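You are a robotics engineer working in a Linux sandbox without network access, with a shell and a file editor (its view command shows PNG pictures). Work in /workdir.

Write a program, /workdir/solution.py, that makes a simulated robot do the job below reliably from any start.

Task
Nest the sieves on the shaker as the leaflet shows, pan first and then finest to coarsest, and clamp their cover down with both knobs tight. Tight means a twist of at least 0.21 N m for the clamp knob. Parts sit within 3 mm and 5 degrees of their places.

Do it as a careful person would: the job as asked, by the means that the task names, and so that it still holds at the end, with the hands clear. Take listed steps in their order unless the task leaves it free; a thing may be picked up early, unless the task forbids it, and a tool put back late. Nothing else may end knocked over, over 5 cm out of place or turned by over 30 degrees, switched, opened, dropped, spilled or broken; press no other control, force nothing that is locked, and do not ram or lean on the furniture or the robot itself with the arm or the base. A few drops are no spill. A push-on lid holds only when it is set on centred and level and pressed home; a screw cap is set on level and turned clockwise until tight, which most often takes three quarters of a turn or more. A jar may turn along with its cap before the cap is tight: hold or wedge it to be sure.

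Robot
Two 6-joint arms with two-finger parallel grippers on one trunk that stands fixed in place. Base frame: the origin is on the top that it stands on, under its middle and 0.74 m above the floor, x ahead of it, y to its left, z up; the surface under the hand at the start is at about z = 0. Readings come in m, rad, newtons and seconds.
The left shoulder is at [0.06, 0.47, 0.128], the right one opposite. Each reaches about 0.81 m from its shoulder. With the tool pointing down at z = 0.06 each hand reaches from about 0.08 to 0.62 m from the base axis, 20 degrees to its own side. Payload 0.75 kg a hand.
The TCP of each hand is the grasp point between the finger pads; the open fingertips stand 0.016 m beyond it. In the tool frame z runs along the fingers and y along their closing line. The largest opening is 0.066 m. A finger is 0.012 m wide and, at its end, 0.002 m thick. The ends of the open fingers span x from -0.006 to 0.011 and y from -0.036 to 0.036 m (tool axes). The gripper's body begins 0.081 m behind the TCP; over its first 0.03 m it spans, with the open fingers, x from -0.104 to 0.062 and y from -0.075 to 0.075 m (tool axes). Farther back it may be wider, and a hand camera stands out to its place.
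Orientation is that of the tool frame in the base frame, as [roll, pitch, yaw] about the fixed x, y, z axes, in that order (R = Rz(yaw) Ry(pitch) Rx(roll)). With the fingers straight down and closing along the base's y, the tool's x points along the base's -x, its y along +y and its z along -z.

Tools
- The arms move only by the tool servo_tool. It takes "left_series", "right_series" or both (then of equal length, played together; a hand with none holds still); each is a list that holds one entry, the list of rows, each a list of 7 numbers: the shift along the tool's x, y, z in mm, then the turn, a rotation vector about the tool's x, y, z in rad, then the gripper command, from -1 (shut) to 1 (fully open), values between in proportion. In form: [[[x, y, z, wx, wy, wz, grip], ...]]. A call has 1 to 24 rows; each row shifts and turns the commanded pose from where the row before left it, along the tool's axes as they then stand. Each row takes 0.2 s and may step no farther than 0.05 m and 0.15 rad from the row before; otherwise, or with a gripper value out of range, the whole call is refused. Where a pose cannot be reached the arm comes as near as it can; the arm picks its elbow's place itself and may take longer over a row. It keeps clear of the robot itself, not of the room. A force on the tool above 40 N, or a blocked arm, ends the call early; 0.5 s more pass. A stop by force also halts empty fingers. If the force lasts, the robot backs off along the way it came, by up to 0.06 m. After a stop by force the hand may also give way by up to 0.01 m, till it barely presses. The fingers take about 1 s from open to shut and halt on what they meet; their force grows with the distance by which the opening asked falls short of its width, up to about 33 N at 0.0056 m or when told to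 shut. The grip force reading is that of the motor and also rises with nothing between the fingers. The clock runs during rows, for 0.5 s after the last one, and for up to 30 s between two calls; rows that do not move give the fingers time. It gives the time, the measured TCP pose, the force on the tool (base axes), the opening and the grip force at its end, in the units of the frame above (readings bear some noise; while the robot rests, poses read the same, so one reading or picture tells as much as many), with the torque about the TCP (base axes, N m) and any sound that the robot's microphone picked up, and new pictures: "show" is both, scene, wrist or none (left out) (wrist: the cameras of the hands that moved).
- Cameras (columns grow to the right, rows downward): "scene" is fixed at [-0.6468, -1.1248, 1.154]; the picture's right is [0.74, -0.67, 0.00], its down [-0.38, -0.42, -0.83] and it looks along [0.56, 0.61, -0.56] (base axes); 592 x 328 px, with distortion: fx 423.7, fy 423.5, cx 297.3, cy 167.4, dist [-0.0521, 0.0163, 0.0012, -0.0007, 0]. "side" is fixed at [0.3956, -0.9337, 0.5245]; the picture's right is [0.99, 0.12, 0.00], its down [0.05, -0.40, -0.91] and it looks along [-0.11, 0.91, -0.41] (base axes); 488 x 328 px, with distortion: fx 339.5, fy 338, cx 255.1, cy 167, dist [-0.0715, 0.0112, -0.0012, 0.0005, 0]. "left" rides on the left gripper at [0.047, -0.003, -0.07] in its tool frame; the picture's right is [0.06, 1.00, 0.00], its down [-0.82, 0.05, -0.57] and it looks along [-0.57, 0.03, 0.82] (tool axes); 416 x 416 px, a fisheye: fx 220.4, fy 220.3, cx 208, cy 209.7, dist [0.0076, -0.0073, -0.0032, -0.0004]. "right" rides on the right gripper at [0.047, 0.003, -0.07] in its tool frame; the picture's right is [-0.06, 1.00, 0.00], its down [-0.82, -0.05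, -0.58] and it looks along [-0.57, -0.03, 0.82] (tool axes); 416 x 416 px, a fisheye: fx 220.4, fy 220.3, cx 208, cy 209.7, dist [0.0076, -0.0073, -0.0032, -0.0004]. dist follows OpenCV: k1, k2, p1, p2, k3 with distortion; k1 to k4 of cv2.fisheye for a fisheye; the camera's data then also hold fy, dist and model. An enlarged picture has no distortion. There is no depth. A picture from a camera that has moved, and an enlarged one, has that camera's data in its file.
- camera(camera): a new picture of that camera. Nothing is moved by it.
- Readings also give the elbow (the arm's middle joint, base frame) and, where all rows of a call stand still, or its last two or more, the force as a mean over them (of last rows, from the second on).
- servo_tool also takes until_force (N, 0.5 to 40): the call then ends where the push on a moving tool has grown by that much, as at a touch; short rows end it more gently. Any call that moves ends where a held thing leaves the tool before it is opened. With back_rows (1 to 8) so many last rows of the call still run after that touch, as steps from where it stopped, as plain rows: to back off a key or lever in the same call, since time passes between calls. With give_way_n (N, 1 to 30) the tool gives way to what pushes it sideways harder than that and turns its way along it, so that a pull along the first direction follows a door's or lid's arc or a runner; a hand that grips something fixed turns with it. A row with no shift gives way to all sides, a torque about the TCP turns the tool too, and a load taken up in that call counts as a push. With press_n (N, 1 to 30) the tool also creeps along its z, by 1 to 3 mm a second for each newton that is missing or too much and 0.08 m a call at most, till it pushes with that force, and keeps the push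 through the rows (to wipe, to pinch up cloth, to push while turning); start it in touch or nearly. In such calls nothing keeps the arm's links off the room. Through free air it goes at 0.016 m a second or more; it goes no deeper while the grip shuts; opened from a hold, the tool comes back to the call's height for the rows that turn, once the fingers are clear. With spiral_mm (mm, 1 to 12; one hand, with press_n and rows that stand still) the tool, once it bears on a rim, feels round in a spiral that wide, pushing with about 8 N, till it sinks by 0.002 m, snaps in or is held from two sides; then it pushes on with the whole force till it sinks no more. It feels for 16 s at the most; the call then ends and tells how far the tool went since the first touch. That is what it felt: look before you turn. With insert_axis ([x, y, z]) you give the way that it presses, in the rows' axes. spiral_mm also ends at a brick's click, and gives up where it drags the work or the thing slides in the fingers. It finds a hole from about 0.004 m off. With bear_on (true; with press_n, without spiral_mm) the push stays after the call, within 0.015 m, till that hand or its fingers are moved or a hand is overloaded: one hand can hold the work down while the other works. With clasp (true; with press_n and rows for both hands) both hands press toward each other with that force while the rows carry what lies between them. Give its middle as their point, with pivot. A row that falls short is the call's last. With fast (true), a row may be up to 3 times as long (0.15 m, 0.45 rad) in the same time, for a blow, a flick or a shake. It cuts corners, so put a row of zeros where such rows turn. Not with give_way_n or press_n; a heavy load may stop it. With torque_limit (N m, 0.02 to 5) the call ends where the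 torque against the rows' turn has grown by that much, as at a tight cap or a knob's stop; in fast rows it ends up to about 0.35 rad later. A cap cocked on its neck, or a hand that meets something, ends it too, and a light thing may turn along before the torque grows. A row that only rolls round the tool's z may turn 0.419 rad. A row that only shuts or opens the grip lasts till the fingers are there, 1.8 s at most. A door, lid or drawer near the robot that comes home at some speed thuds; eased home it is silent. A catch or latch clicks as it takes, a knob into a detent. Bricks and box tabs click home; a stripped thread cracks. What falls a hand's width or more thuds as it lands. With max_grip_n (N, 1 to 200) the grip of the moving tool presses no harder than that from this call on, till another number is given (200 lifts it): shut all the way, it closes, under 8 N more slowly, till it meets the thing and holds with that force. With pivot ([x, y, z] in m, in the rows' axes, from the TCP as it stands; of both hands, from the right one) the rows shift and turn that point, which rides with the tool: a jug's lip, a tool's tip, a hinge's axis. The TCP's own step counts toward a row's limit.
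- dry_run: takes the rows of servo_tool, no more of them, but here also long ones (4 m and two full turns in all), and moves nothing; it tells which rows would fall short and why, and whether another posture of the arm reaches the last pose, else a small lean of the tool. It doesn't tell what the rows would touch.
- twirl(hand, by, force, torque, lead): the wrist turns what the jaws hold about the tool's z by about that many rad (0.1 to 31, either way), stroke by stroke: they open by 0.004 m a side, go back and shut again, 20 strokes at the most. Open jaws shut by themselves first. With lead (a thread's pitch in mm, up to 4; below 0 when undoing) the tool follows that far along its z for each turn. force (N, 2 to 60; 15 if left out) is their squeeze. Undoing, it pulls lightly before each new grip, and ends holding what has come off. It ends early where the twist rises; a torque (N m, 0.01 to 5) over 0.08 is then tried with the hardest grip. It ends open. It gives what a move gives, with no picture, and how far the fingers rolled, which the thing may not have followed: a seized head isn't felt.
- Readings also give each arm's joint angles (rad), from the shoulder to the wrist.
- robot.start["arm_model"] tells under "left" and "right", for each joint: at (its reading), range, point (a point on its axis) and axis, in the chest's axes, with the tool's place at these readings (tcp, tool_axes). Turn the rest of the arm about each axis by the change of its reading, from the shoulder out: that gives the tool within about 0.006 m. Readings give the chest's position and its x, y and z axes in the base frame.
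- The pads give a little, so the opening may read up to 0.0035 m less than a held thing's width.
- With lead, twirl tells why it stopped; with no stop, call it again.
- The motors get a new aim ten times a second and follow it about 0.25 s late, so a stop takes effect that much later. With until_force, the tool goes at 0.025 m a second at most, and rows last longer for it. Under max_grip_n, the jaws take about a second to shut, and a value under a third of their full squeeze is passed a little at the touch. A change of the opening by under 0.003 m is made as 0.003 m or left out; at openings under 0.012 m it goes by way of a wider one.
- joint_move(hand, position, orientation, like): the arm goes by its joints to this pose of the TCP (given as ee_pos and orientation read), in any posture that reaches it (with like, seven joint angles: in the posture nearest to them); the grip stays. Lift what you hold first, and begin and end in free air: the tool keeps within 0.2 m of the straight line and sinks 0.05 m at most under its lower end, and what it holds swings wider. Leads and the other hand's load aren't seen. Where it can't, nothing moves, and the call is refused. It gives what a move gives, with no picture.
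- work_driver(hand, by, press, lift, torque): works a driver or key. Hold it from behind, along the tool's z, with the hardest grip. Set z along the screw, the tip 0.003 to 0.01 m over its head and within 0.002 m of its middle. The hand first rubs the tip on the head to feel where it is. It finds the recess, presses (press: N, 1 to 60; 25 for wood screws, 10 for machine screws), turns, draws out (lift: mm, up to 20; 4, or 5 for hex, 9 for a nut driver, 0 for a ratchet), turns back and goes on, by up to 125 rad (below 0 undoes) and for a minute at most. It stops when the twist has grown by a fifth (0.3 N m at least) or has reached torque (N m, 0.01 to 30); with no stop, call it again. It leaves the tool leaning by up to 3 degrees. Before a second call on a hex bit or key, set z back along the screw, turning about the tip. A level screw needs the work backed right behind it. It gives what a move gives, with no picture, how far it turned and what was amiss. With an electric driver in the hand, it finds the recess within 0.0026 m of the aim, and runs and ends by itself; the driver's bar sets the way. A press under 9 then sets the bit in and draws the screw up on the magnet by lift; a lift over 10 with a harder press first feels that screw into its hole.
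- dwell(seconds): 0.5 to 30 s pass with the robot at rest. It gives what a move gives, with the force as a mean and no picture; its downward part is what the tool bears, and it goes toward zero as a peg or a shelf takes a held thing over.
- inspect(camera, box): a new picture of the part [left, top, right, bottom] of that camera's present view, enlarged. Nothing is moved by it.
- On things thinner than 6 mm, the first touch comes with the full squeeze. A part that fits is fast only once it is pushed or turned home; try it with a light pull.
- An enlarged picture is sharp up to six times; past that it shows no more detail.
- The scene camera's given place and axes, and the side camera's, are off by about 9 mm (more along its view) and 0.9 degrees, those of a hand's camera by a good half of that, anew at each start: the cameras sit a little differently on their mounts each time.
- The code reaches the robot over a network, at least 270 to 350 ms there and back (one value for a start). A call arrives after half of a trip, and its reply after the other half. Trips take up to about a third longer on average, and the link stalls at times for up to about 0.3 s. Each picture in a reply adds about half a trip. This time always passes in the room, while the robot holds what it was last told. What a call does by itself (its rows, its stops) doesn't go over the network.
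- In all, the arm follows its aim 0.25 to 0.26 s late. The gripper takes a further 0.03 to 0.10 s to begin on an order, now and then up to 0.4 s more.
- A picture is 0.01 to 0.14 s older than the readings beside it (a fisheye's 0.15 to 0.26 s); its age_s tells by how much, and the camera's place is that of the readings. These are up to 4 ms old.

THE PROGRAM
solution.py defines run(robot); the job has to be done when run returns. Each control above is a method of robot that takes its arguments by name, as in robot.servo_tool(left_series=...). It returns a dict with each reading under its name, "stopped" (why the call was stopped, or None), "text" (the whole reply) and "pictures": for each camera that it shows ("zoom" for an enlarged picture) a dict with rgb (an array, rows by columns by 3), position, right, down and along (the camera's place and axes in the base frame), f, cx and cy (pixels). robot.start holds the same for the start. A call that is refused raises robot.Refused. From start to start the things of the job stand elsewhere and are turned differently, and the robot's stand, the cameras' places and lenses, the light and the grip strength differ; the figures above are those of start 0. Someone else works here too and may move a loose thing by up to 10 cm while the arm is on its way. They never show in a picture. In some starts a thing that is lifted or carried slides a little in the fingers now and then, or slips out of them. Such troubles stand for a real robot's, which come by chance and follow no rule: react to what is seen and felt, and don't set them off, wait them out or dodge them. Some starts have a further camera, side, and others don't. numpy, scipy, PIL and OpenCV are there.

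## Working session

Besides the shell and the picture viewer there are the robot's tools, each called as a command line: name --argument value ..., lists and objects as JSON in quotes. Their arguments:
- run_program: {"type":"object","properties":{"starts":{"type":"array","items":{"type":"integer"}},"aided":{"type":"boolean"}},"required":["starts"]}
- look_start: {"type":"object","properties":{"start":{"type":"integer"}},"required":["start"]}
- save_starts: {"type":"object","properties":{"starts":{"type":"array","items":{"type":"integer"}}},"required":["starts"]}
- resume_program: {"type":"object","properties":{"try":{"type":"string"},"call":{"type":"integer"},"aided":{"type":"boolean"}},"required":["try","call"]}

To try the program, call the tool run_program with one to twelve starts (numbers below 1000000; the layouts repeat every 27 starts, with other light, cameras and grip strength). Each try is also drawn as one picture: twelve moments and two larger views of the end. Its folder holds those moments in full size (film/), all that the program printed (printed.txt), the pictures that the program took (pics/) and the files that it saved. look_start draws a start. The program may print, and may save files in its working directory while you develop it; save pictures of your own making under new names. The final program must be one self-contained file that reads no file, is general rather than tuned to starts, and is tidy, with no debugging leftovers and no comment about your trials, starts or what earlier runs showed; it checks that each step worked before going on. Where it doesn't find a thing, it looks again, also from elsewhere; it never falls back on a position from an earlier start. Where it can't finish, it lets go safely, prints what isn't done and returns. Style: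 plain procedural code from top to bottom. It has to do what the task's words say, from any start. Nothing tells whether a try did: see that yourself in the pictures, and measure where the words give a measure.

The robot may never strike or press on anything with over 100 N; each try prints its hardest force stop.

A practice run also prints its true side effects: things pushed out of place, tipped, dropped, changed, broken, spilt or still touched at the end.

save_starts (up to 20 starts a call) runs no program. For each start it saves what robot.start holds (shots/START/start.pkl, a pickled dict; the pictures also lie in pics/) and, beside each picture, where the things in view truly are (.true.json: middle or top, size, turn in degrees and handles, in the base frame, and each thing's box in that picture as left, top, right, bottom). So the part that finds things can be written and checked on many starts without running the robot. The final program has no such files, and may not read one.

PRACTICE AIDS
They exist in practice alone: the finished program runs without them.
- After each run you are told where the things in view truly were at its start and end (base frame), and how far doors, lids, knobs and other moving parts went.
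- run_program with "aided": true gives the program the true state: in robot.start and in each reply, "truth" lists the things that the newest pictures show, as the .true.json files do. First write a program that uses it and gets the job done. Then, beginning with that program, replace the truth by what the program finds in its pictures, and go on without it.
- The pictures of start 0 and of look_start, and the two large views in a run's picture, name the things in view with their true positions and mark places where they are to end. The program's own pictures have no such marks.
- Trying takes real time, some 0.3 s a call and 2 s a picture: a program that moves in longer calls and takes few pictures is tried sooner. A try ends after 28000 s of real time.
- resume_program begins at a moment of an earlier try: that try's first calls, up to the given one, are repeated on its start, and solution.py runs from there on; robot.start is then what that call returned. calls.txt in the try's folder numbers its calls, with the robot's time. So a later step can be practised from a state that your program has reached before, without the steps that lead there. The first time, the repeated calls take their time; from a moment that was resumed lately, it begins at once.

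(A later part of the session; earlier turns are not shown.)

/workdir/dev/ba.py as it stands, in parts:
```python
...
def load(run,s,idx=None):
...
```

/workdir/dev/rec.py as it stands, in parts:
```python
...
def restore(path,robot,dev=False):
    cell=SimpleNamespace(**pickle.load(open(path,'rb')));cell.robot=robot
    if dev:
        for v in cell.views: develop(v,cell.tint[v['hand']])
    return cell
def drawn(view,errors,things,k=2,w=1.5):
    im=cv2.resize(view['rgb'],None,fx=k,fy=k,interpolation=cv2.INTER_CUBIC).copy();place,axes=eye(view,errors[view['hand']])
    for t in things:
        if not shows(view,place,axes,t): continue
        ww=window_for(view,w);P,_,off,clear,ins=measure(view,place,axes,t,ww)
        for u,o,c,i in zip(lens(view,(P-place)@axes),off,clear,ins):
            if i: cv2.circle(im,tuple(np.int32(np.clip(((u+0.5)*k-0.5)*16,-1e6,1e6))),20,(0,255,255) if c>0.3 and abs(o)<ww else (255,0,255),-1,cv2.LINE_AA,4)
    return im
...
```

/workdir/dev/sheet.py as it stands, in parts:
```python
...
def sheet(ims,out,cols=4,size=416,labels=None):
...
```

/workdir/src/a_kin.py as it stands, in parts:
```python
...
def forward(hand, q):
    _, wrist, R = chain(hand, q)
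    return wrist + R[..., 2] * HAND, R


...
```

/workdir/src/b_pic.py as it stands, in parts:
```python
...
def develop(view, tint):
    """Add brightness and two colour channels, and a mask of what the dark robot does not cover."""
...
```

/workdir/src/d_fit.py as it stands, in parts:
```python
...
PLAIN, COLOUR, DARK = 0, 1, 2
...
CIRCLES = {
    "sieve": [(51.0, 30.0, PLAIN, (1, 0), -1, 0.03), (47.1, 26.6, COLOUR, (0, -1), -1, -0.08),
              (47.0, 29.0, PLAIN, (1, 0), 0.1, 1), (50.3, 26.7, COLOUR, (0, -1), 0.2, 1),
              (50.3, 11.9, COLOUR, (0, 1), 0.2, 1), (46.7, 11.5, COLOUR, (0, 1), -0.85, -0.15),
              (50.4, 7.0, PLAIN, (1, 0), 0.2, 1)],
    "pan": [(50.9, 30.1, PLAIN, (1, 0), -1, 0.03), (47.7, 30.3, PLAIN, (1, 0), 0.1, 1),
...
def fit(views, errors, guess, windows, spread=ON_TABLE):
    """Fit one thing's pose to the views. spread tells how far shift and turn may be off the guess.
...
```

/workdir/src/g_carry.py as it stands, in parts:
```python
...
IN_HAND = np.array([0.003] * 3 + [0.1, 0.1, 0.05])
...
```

```bash
cd /workdir; cat runs/026_start0/log.txt | cut -c1-300 | grep -v '^left\|^chest\|^truth'; tail runs/026_start0/printed.txt
```

```text
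free 2 [ -2.6   1.5 238.7] yaw 5.7 lag [ 0. -0.  0. -3. -1. -1.] [-2.1 -3.4 -3. ] [ 0.   -0.08  0.  ] 0.0496 [(0.218, 90.0, 1), (0.233, -17.0, 0)] []
back 4 [ -0.3  -0.8 235.2] yaw 94.3 lag [ -4.  25. -26.   5.  16.  -2.] [-13.   -9.1  -5.7] [ 0.03 -0.1  -0.17] 0.0496 [(0.218, 90.0, 1), (0.233, -17.0, 0)] []
   turn 6 [ -1.5  -0.7 235.2] yaw 65.1 lag [  3. -10.  11.  -2. -12.   6.] [9.2 6.8 5.1] [-0.03  0.17  0.12] 0.0269 [(0.218, 90.0, 2), (0.233, -47.0, 0)] []
   turn 7 [ -2.1   0.3 235.5] yaw 35.7 lag [  3.  19. -15. -11.   6.  13.] [ -7.6 -10.6  -0.6] [-0.01  0.15  0.18] 0.0269 [(0.218, 90.0, 2), (0.233, -77.0, 0)] []
   turn 8 [ -2.6   2.2 235.3] yaw 5.5 lag [-1. 13. -4. -8.  0.  6.] [ -7.9 -13.3  -1.9] [ 0.13 -0.16  0.17] 0.0269 [(0.219, 90.0, 2), (0.233, -107.0, 0)] []
back 10 [  0.3  -1.1 235.1] yaw 93.9 lag [ -4.  24. -25.  10.  17.  -4.] [-12.1  -9.1  -5.1] [-0.04 -0.07 -0.13] 0.0496 [(0.219, 90.0, 2), (0.233, -107.0, 0)] []
   turn 12 [ -1.6  -1.1 234.1] yaw 65.1 lag [ 4. -5. -2. -6. -1. 11.] [9.8 7.8 4.9] [-0.26  0.31  0.15] 0.0269 [(0.219, 90.0, 2), (0.233, -137.0, 0)] []
   turn 13 [ -2.7   0.3 234.3] yaw 35.6 lag [  2.  17. -13. -11.   1.  10.] [ -9.8 -13.1   0.5] [ 0.06 -0.04  0.16] 0.0269 [(0.219, 90.0, 3), (0.232, -167.0, 0)] []
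   turn 14 [ -3.    2.1 234.1] yaw 5.7 lag [ -1.  18. -18.  -6.  10.   2.] [ -6.6 -13.7  -1.2] [0.1  0.04 0.18] 0.0269 [(0.219, 90.0, 3), (0.232, 163.0, 0)] []
back 16 [  1.2  -1.4 235.6] yaw 94.4 lag [ -2.  17. -10.   7.   5.  -9.] [-12.8  -8.9  -5.9] [-0.05 -0.1  -0.1 ] 0.0496 [(0.219, 90.0, 3), (0.232, 163.0, 0)] []
   turn 18 [ -1.5  -1.7 234. ] yaw 65.4 lag [  5.  -8.   5.  -6. -10.   9.] [9.5 8.5 4.8] [-0.23  0.32  0.13] 0.0269 [(0.22, 90.0, 3), (0.232, 133.0, 0)] []
   turn 19 [ -3.1  -0.  234.3] yaw 35.5 lag [  1.  19. -17. -10.   2.   5.] [-10.4 -12.8  -4.9] [ 0.25 -0.09  0.13] 0.0269 [(0.22, 90.0, 3), (0.232, 103.0, 0)] []
   turn 20 [ -3.3   1.8 234.2] yaw 6.0 lag [  1.  19. -17. -14.   8.   5.] [ -7.1 -12.4  -5. ] [0.08 0.29 0.21] 0.0269 [(0.22, 90.0, 4), (0.232, 73.0, 0)] []
back 22 [  0.1  -1.6 235.5] yaw 94.2 lag [ -3.  24. -23.   8.  12.  -4.] [-11.3  -8.8  -5.5] [-0.07 -0.08 -0.1 ] 0.0496 [(0.22, 90.0, 4), (0.232, 73.0, 0)] []
   turn 24 [ -1.9  -1.6 234.9] yaw 65.3 lag [ 5. -4. -1. -8. -4. 14.] [8.7 7.6 3.8] [0.03 0.12 0.19] 0.0269 [(0.22, 90.0, 4), (0.232, 43.0, 0)] []
   turn 25 [ -3.1  -0.  234.8] yaw 35.5 lag [  1.  20. -18.  -8.   5.   6.] [ -9.4 -12.9  -0.1] [0.   0.11 0.15] 0.0269 [(0.221, 90.0, 4), (0.232, 13.0, 0)] []
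   turn 26 [ -3.6   1.8 234.9] yaw 5.8 lag [ -2.  21. -20.  -7.  10.   1.] [ -7.  -12.9  -1.4] [ 0.13 -0.13  0.17] 0.0269 [(0.221, 90.0, 4), (0.232, -17.0, 0)] []
back 28 [  0.6  -2.3 235. ] yaw 94.0 lag [ -2.  29. -34.   7.  20.  -0.] [-11.4  -9.5  -5.3] [-0.04 -0.07 -0.14] 0.0496 [(0.221, 90.0, 4), (0.232, -17.0, 0)] []
   turn 30 [ -1.9  -2.4 234.6] yaw 65.3 lag [ 6. -3. -3. -8. -5. 12.] [9.9 7.9 5.1] [-0.25  0.27  0.15] 0.0269 [(0.221, 90.0, 5), (0.232, -47.0, 0)] []
   turn 31 [ -3.4  -0.5 234.8] yaw 36.0 lag [  4.  23. -22. -15.   6.  16.] [ -9.9 -12.5   0.1] [ 0.17 -0.17  0.18] 0.0269 [(0.221, 90.0, 5), (0.231, -77.0, 0)] []
   turn 32 [ -3.8   1.8 234.5] yaw 6.2 lag [ -1.  24. -26. -10.  15.   5.] [ -7.2 -11.4   0.5] [-0.05  0.25  0.16] 0.0269 [(0.221, 90.0, 5), (0.231, -107.0, 0)] []
back 34 [  0.8  -2.1 234.6] yaw 94.3 lag [ -1.  24. -26.   6.  14.  -2.] [-12.1  -9.2  -6.9] [-0.02 -0.11 -0.11] 0.0496 [(0.221, 90.0, 5), (0.231, -107.0, 0)] []
   turn 36 [ -2.1  -2.3 234.4] yaw 65.4 lag [ 6. -3. -4. -9. -5. 12.] [7.3 6.7 5.5] [-0.23  0.35  0.19] 0.0269 [(0.222, 90.0, 6), (0.231, -136.0, 0)] []
   turn 37 [ -3.5  -0.6 234.3] yaw 35.7 lag [  2.  25. -28.  -9.  12.   6.] [ -9.1 -11.8  -1.2] [0.   0.13 0.17] 0.0269 [(0.222, 90.0, 6), (0.231, -166.0, 0)] []
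   turn 38 [ -4.1   1.8 234.5] yaw 6.0 lag [ -1.  23. -23. -11.  11.   5.] [ -8.6 -12.4  -1.9] [-0.02  0.22  0.15] 0.0269 [(0.222, 90.0, 6), (0.231, 164.0, 0)] []
back 40 [ -0.5  -2.2 235.3] yaw 94.0 lag [ -4.  31. -35.   9.  19.  -2.] [-11.7  -9.   -5.4] [-0.05 -0.11 -0.13] 0.0496 [(0.222, 90.0, 6), (0.231, 164.0, 0)] []
   turn 42 [ -1.5  -1.8 234.7] yaw 64.9 lag [ 4. -2. -6. -5.  2.  8.] [10.4  9.4  5.1] [-0.27  0.24  0.17] 0.0269 [(0.222, 90.0, 6), (0.231, 133.0, 0)] []
   turn 43 [ -3.1  -0.1 234.9] yaw 35.8 lag [  2.  23. -23. -11.  10.  13.] [-8.1 -9.8  0.9] [-0.05  0.    0.27] 0.0269 [(0.222, 90.0, 6), (0.231, 103.0, 0)] []
   turn 44 [ -3.5   2.1 234.9] yaw 6.2 lag [ -1.  24. -25.  -9.  16.   8.] [ -7.5 -12.1  -1.6] [-0.01 -0.15  0.25] 0.0269 [(0.222, 90.0, 6), (0.231, 74.0, 0)] []
back 46 [ -0.2  -2.8 235.2] yaw 94.2 lag [ -2.  29. -31.  10.  14.  -6.] [-12.4  -9.   -5.3] [-0.07 -0.08 -0.14] 0.0496 [(0.222, 90.0, 6), (0.231, 73.0, 0)] []
   turn 48 [ -2.1  -2.5 233.9] yaw 65.2 lag [  5.   0. -11.  -8.   2.  14.] [9.7 8.6 4.1] [-0.18  0.34  0.31] 0.0269 [(0.222, 90.0, 6), (0.231, 44.0, 0)] []
   turn 49 [ -3.7  -0.7 234.2] yaw 35.5 lag [  2.  21. -19. -11.   0.   9.] [ -8.9 -11.5  -3.5] [0.17 0.17 0.36] 0.0269 [(0.222, 90.0, 7), (0.231, 14.0, 0)] []
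   turn 50 [ -4.9   1.5 233.9] yaw 5.6 lag [ -2.  20. -19. -11.   3.  16.] [ -6.6 -11.5  -5.6] [-0.06  0.1   0.68] 0.0272 [(0.222, 90.0, 7), (0.23, -10.0, 0)] []
back 52 [  0.4  -2.8 235. ] yaw 94.2 lag [ -1.  28. -32.   7.  16.   1.] [-10.9  -9.3  -5.7] [-0.06 -0.05 -0.1 ] 0.05 [(0.223, 90.0, 7), (0.23, -10.0, 0)] []
   turn 54 [ -4.9  -8.8 234.9] yaw 65.8 lag [ 11.  12. -20.  -9. -20.  26.] [ 1.1 -1.6  7.5] [-0.27  0.41  0.59] 0.0252 [(0.223, 90.0, 7), (0.23, -10.0, 0)] []
call 55 stopped: stopped in row 5 (right hand): the force on the tool passed its limit at 46 N (the readings are from after the stop); the commanded pose is now the measured one
   turn 55 [-18.6  -8.1 233.7] yaw 42.3 lag [ 0. 21. 10.  0.  3.  0.] [-1.1  2.9  2.6] [-0.19  0.05 -0.12] 0.0 [(0.223, 90.0, 7), (0.23, -7.0, 0)] ['stops so far: 1, the hardest at 46 N', 'stopped in row 5 (right hand): the force on the tool passed its limit at 46 N (the readings are from after the 
   turn 56 [  5.5  -2.8 251.4] yaw 7.0 lag [14. 29. 11. -2. 10. 10.] [ -7.6 -13.7  -6.4] [0.03 0.04 0.15] 0.0 [(0.223, 90.0, 7), (0.23, -7.0, 0)] ['stops so far: 1, the hardest at 46 N']
back 58 [  6.2  -3.4 251.6] yaw 91.6 lag [ 8. 29. 13.  2.  9.  6.] [-12.8  -8.8  -6.9] [-0.07 -0.08 -0.17] 0.0503 [(0.223, 90.0, 7), (0.23, -7.0, 0)] ['stops so far: 1, the hardest at 46 N']
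   turn 60 [  5.4  -3.4 248.6] yaw 63.9 lag [ 17.   5.  15. -14.   9.  23.] [10.9  9.3  4.1] [-0.04  0.12  0.14] 0.0 [(0.223, 90.0, 7), (0.23, -7.0, 0)] ['stops so far: 1, the hardest at 46 N']
   turn 61 [  6.8  -3.4 249.6] yaw 35.4 lag [18. 30. -2. -4. 22. 15.] [ -7.7 -10.   -4.8] [ 0.09 -0.03  0.09] 0.0 [(0.222, 90.0, 7), (0.23, -7.0, 0)] ['stops so far: 1, the hardest at 46 N']
   turn 62 [  4.7  -2.  250.8] yaw 7.0 lag [11. 32.  1.  4. 17.  5.] [ -8.  -11.8  -6.8] [0.02 0.04 0.13] 0.0 [(0.222, 90.0, 7), (0.23, -7.0, 0)] ['stops so far: 1, the hardest at 46 N']
   k 2 call 65 truth [(' knob', [0.435, -0.04, 0.23], 0)] 
end 65 [  4.9  -2.2 251.2] yaw 6.6 lag [ 9. 29.  7.  9. 11.  3.] [ -7.  -12.5  -5.8] [0.08 0.01 0.17] 0.0 [(0.222, 90.0, 7), (0.23, -7.0, 0)] ['3.05 times; it has an f, cx and cy of its own']
```

```bash
cd /workdir; for d in runs/012_start{0,1,2,3,4,5,11,12,13,23} runs/017_start0 runs/019_start0 runs/025_start0 runs/026_start0; do echo $d $(stat -c '%w' $d | cut -c12-19) $(stat -c '%w %y' $d/calls.pkl | cut -c12-19,47-55) $(stat -c '%y' $d/film.png | cut -c12-19) $(tail -1 $d/calls.txt | cut -c1-60); done; nproc; free -m; df -h . | tail -1
```

```text
runs/012_start0 11:33:34 11:33:35 11:34:53 00:00:00 51 62.6 s camera
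runs/012_start1 11:33:17 11:33:18 11:34:37 00:00:00 51 65.0 s camera
runs/012_start2 11:33:37 11:33:38 11:34:57 00:00:00 51 65.8 s camera
runs/012_start3 11:33:57 11:33:58 11:35:10 00:00:00 51 61.3 s camera
runs/012_start4 11:34:00 11:34:01 11:35:15 00:00:00 51 61.5 s camera
runs/012_start5 11:33:16 11:33:18 11:34:41 00:00:00 51 63.4 s camera
runs/012_start11 11:33:36 11:33:38 11:34:55 00:00:00 51 60.0 s camera
runs/012_start12 11:50:57 11:49:41 11:50:41 00:00:00 51 63.7 s camera
runs/012_start13 11:50:57 11:49:38 11:50:37 00:00:00 51 63.0 s camera
runs/012_start23 11:50:57 11:49:23 11:50:28 00:00:00 51 66.0 s camera
runs/017_start0 12:09:33 12:10:22 12:15:23 00:00:00 216 369.3 s servo_tool
runs/019_start0 12:31:03 12:31:08 12:35:46 00:00:00 342 597.8 s servo_tool
runs/025_start0 13:04:03 13:04:57 13:09:01 00:00:00 525 1009.7 s inspect
runs/026_start0 13:11:04 13:15:55 13:19:30 00:00:00 587 1135.6 s inspect
2
               total        used        free      shared  buff/cache   available
Mem:            3984         291        3732          13         170        3693
Swap:              0           0           0
/dev/vda        252G  2.5G   79G   3% /
```

```bash
cd /workdir; cat > dev/t33.py <<'E'
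exec(open('/workdir/dev/env.py').read())
def kv(d,k):
    v,th,er,tint=pickle.load(open(f'{d}/k{k:03d}.pkl','rb'));return develop(v,tint[v['hand']]),th,er
cell=restore('runs/019_start0/cell_cover.pkl',None);ims=[];sh=cell.things['shaker']
for d,ks,below in (('017',(3,4),'shaker'),('017',(9,10),'pan'),('017',(15,16),'blue'),('019',(3,4),'green'),('019',(15,16),'orange'),('019',(21,22),'red')):
    for k in ks:
        v,th,er=kv(f'runs/{d}_start0',k)
        b=fit([v],er,cell.things[below],[8,6,4,3,2,2,1.5],np.array([0.003,0.003,0.001,1e-6,1e-6,1e-6]))
        print(d,k,v['hand'],below,((b['p']-sh['p'])*1e3).round(1),round(b['match'],2),b['count'],'load',((th[0]['p']-sh['p'])*1e3).round(1))
        ims.append(drawn(v,er,[b]))
sheet(ims,'v/a.png',4,480)
E
python dev/t33.py
```

```text
017 3 right shaker [ 0.2 -0.1 -1. ] 0.31 169 load [-1.  -3.6 88.3]
017 4 right shaker [ 0.6 -0.5  1.5] 0.35 168 load [-1.4 -1.1 74.2]
017 9 left pan [-0.7 -0.9 65.7] 0.41 109 load [  0.4  -0.7 114.1]
017 10 left pan [ 0.4 -0.7 64.7] 0.49 105 load [ 0.7 -0.6 98.6]
017 15 right blue [ 1.1 -1.  86.4] 0.38 175 load [  0.3  -3.2 135.8]
017 16 right blue [ 1.  -1.  86.3] 0.35 167 load [ -0.3   0.6 119.1]
019 3 left green [ -1.6  -2.3 109.6] 0.38 161 load [  1.1   0.1 160.7]
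019 4 left green [ -0.5  -1.8 107. ] 0.36 149 load [  1.    0.4 142.1]
019 15 left orange [ -0.8  -1.5 154.2] 0.35 166 load [ -0.1  -0.8 203.9]
019 16 left orange [ -0.5  -1.8 153.6] 0.37 145 load [  1.3   0.2 185.7]
019 21 left red [  0.1  -0.  176.2] 0.27 139 load [ -0.2   1.3 230.6]
019 22 left red [  0.3   0.1 176.1] 0.33 135 load [  0.9  -0.3 212.8]
```

View /workdir/v/a.png

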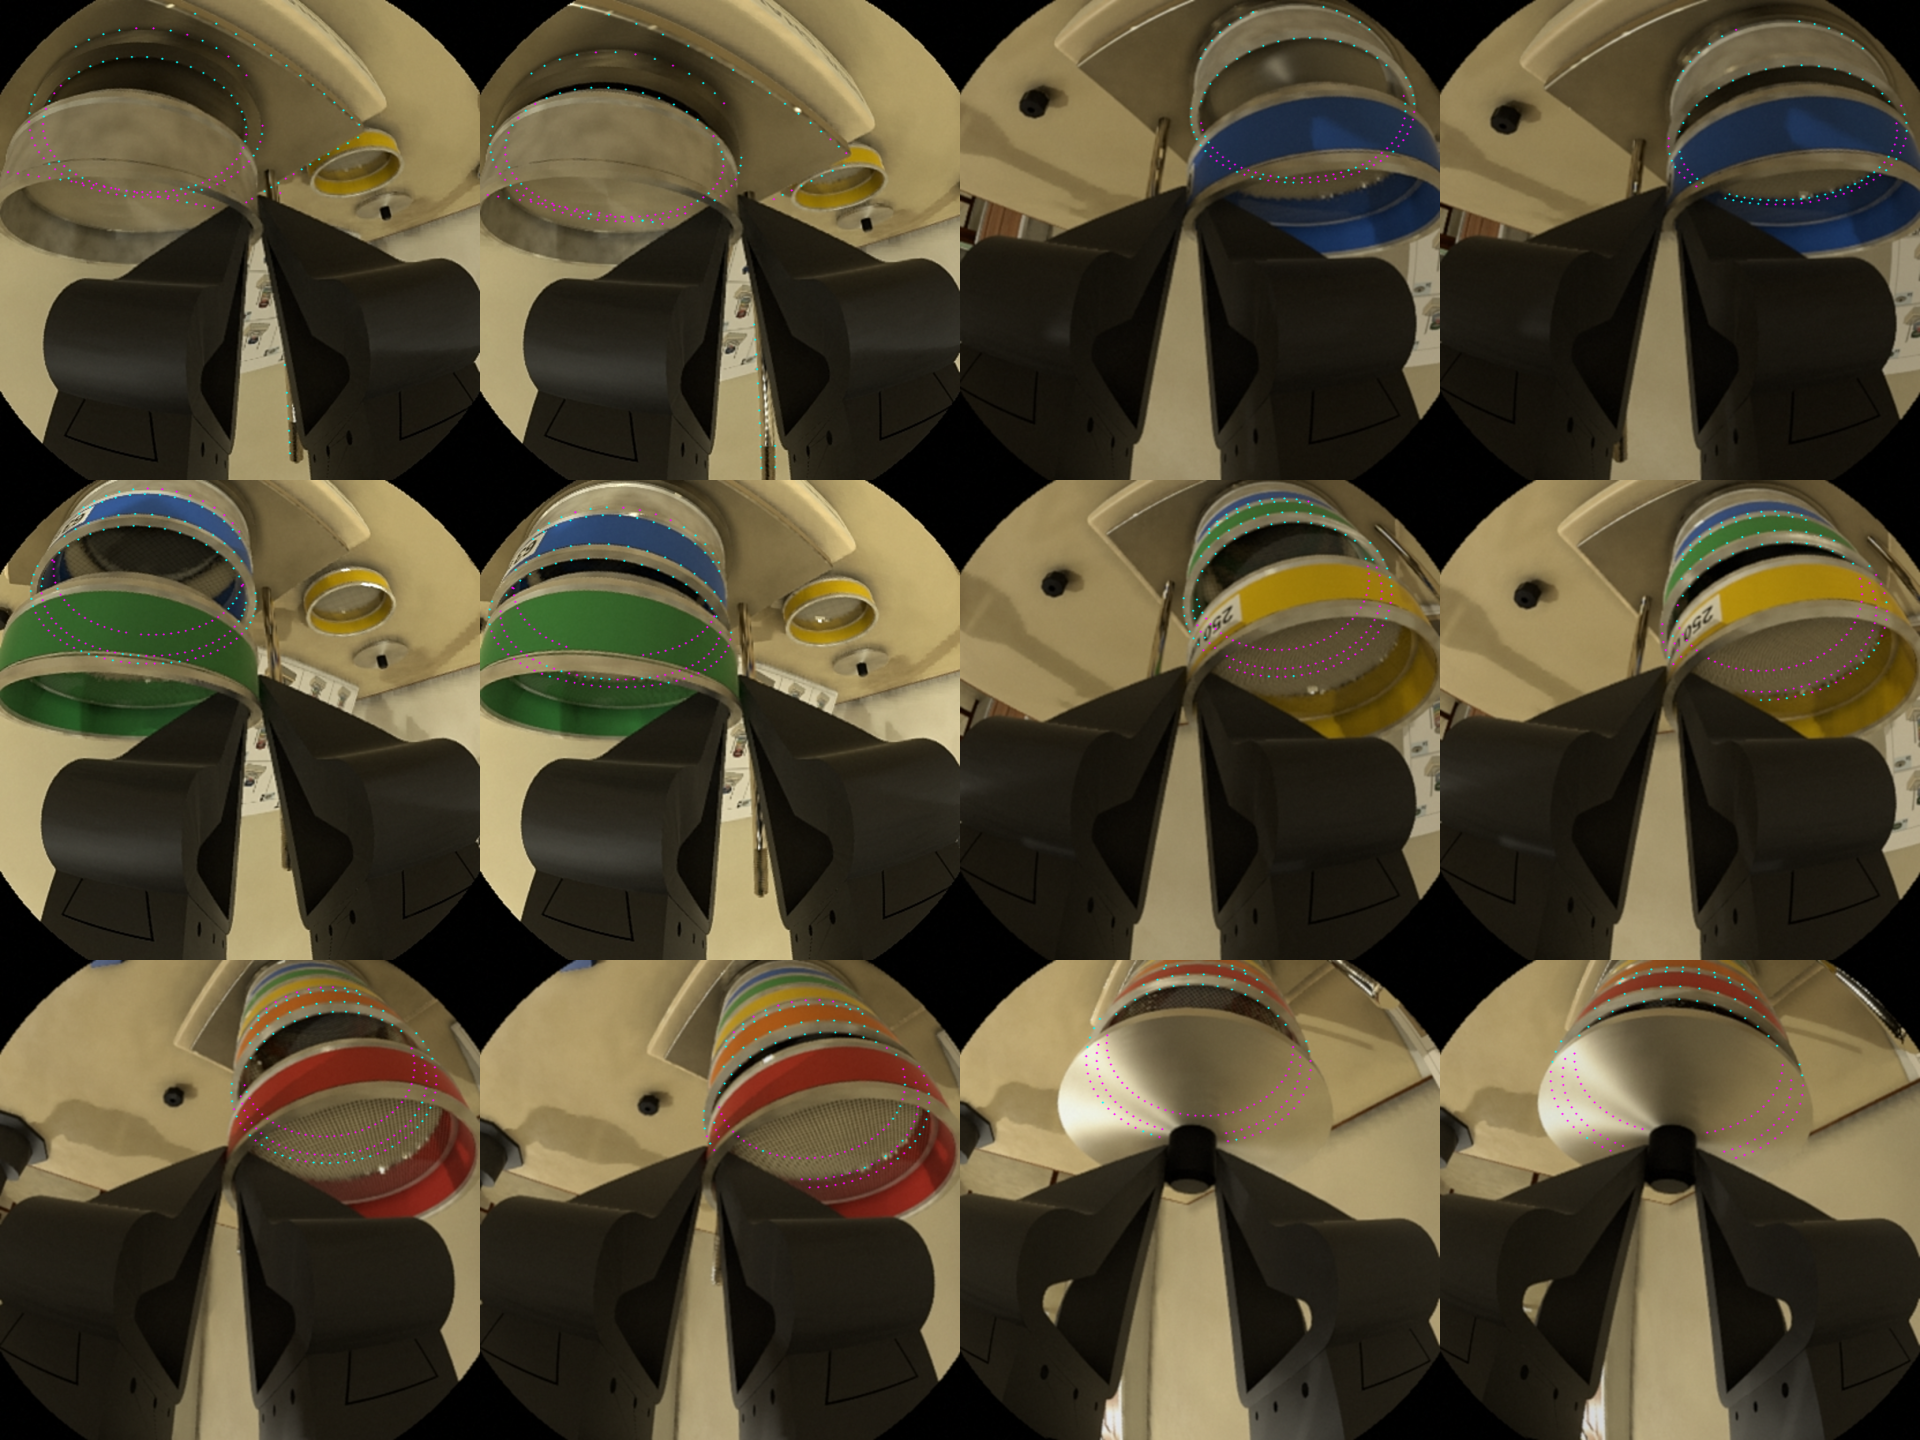

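```bash
cd /workdir; cat > dev/t34.py <<'E'
exec(open('/workdir/dev/env.py').read())
def kv(d,k):
    v,th,er,tint=pickle.load(open(f'runs/{d}_start0/k{k:03d}.pkl','rb'));v=develop(v,tint[v['hand']]);v['open'][4:-4,4:-4]=1;return v,th,er
cell=restore('runs/024_start0/cell_knobon.pkl',None);sh=cell.things['shaker'];er=cell.errors;load=cell.arm['right'].load
C=[[14.3,8.0,DARK,(-1,0),0.3,1],[13.2,21.0,DARK,(-1,0),-1,-0.3],[4.2,21.0,DARK,(-1,0),-1,1],[8.0,0.0,PLAIN,(1,0),0.5,1]]
CIRCLES['knob']=C
sets=[[kv('023',3)[0],kv('023',4)[0]]]+[[kv(d,k)[0],kv(d,k+1)[0]] for d,k in(('024',1),('024',3),('024',5),('025',1))]
G=[]
for V in sets:
    p,R=forward('right',V[0]['q']+er['right'][:6]);g=dict(name='knob 1',p=p+R@load['p'],R=R@load['R']);rng=np.random.default_rng(0)
    T=[fit(V,er,dict(g,p=g['p']+rng.normal(size=3)*0.003),[8,6,4,3,2,2,1.5],IN_HAND) for _ in range(20)]
    b=max(T,key=lambda t:t['match']);G.append(b);print((b['p']-g['p'])*1e3,np.degrees(b['R'][:2,2]),b['match'],((b['p']-sh['p'])*1e3).round(1))
def cost():
    return np.mean([fit(V,er,b,[3,2,2,1.5],IN_HAND)['match'] for V,b in zip(sets,G)])
for it in range(2):
  for i,j in ((0,0),(0,1),(1,0),(2,0),(2,1),(3,0),(3,1)):
    base=C[i][j];res=[]
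    for dd in (-1.2,-0.6,-0.3,0,0.3,0.6,1.2):
        C[i][j]=base+dd;res.append((cost(),C[i][j]))
    print(i,j,[(round(x,1),round(float(m),3)) for m,x in res]);C[i][j]=max(res)[1]
    G=[fit(V,er,b,[3,2,2,1.5],IN_HAND) for V,b in zip(sets,G)]
print(C)
for b in G: print(np.degrees(b['R'][:2,2]),b['match'],((b['p']-sh['p'])*1e3).round(1))
sheet([drawn(V[1],er,[b]) for V,b in zip(sets,G)],'v/a.png',3,560)
E
python dev/t34.py
```

```text
[1.4054 0.9022 0.5658] [-0.9939 -1.1554] 0.5316491561779454 [ -34.6 -208.1   47.9]
[ 0.8311  0.7666 -0.1824] [0.3499 0.0489] 0.7605329601318314 [  1.2 -80.8 244.3]
[ 1.0416 -2.2714  0.8162] [-0.3315 -0.2422] 0.7952476499982927 [  1.4 -79.6 229.9]
[-3.1726 -1.3174  0.8906] [-0.2702  0.3103] 0.8184442040874034 [ -0.1 -79.5 229.2]
[ 4.6752 -0.8734 -2.8827] [0.5989 0.3855] 0.6999480562875972 [  0.4 -78.9 221.6]
0 0 [(13.1, 0.632), (13.7, 0.674), (14.0, 0.701), (14.3, 0.72), (14.6, 0.726), (14.9, 0.724), (15.5, 0.704)]
0 1 [(6.8, 0.667), (7.4, 0.723), (7.7, 0.733), (8.0, 0.726), (8.3, 0.708), (8.6, 0.682), (9.2, 0.646)]
1 0 [(12.0, 0.711), (12.6, 0.734), (12.9, 0.736), (13.2, 0.733), (13.5, 0.724), (13.8, 0.713), (14.4, 0.689)]
2 0 [(3.0, 0.561), (3.6, 0.653), (3.9, 0.707), (4.2, 0.736), (4.5, 0.703), (4.8, 0.622), (5.4, 0.493)]
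2 1 [(19.8, 0.543), (20.4, 0.684), (20.7, 0.72), (21.0, 0.736), (21.3, 0.719), (21.6, 0.674), (22.2, 0.485)]
3 0 [(6.8, 0.665), (7.4, 0.713), (7.7, 0.728), (8.0, 0.736), (8.3, 0.74), (8.6, 0.737), (9.2, 0.715)]
3 1 [(-1.2, 0.699), (-0.6, 0.727), (-0.3, 0.738), (0.0, 0.74), (0.3, 0.735), (0.6, 0.719), (1.2, 0.665)]
0 0 [(13.4, 0.673), (14.0, 0.722), (14.3, 0.735), (14.6, 0.741), (14.9, 0.733), (15.2, 0.718), (15.8, 0.674)]
0 1 [(6.5, 0.655), (7.1, 0.716), (7.4, 0.736), (7.7, 0.74), (8.0, 0.729), (8.3, 0.708), (8.9, 0.661)]
1 0 [(11.7, 0.705), (12.3, 0.731), (12.6, 0.739), (12.9, 0.74), (13.2, 0.735), (13.5, 0.726), (14.1, 0.7)]
2 0 [(3.0, 0.575), (3.6, 0.66), (3.9, 0.712), (4.2, 0.74), (4.5, 0.707), (4.8, 0.623), (5.4, 0.488)]
2 1 [(19.8, 0.521), (20.4, 0.679), (20.7, 0.72), (21.0, 0.74), (21.3, 0.73), (21.6, 0.69), (22.2, 0.528)]
3 0 [(7.1, 0.685), (7.7, 0.728), (8.0, 0.736), (8.3, 0.74), (8.6, 0.738), (8.9, 0.729), (9.5, 0.703)]
3 1 [(-1.2, 0.699), (-0.6, 0.727), (-0.3, 0.738), (0.0, 0.74), (0.3, 0.735), (0.6, 0.719), (1.2, 0.666)]
[[14.600000000000001, 7.7, 2, (-1, 0), 0.3, 1], [12.899999999999999, 21.0, 2, (-1, 0), -1, -0.3], [4.2, 21.0, 2, (-1, 0), -1, 1], [8.3, 0.0, 0, (1, 0), 0.5, 1]]
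[-1.158  -1.5431] 0.5467109653185591 [ -34.4 -207.3   47.7]
[ 0.3961 -0.2784] 0.7726067360786549 [  1.1 -79.9 244.1]
[-0.1299 -0.5748] 0.8079190293834575 [  1.2 -78.2 229.5]
[-0.6321  0.2455] 0.8531874388863375 [  1.3 -79.3 228.9]
[0.4165 0.3091] 0.7198845725243097 [  1.3 -78.8 221.3]
```

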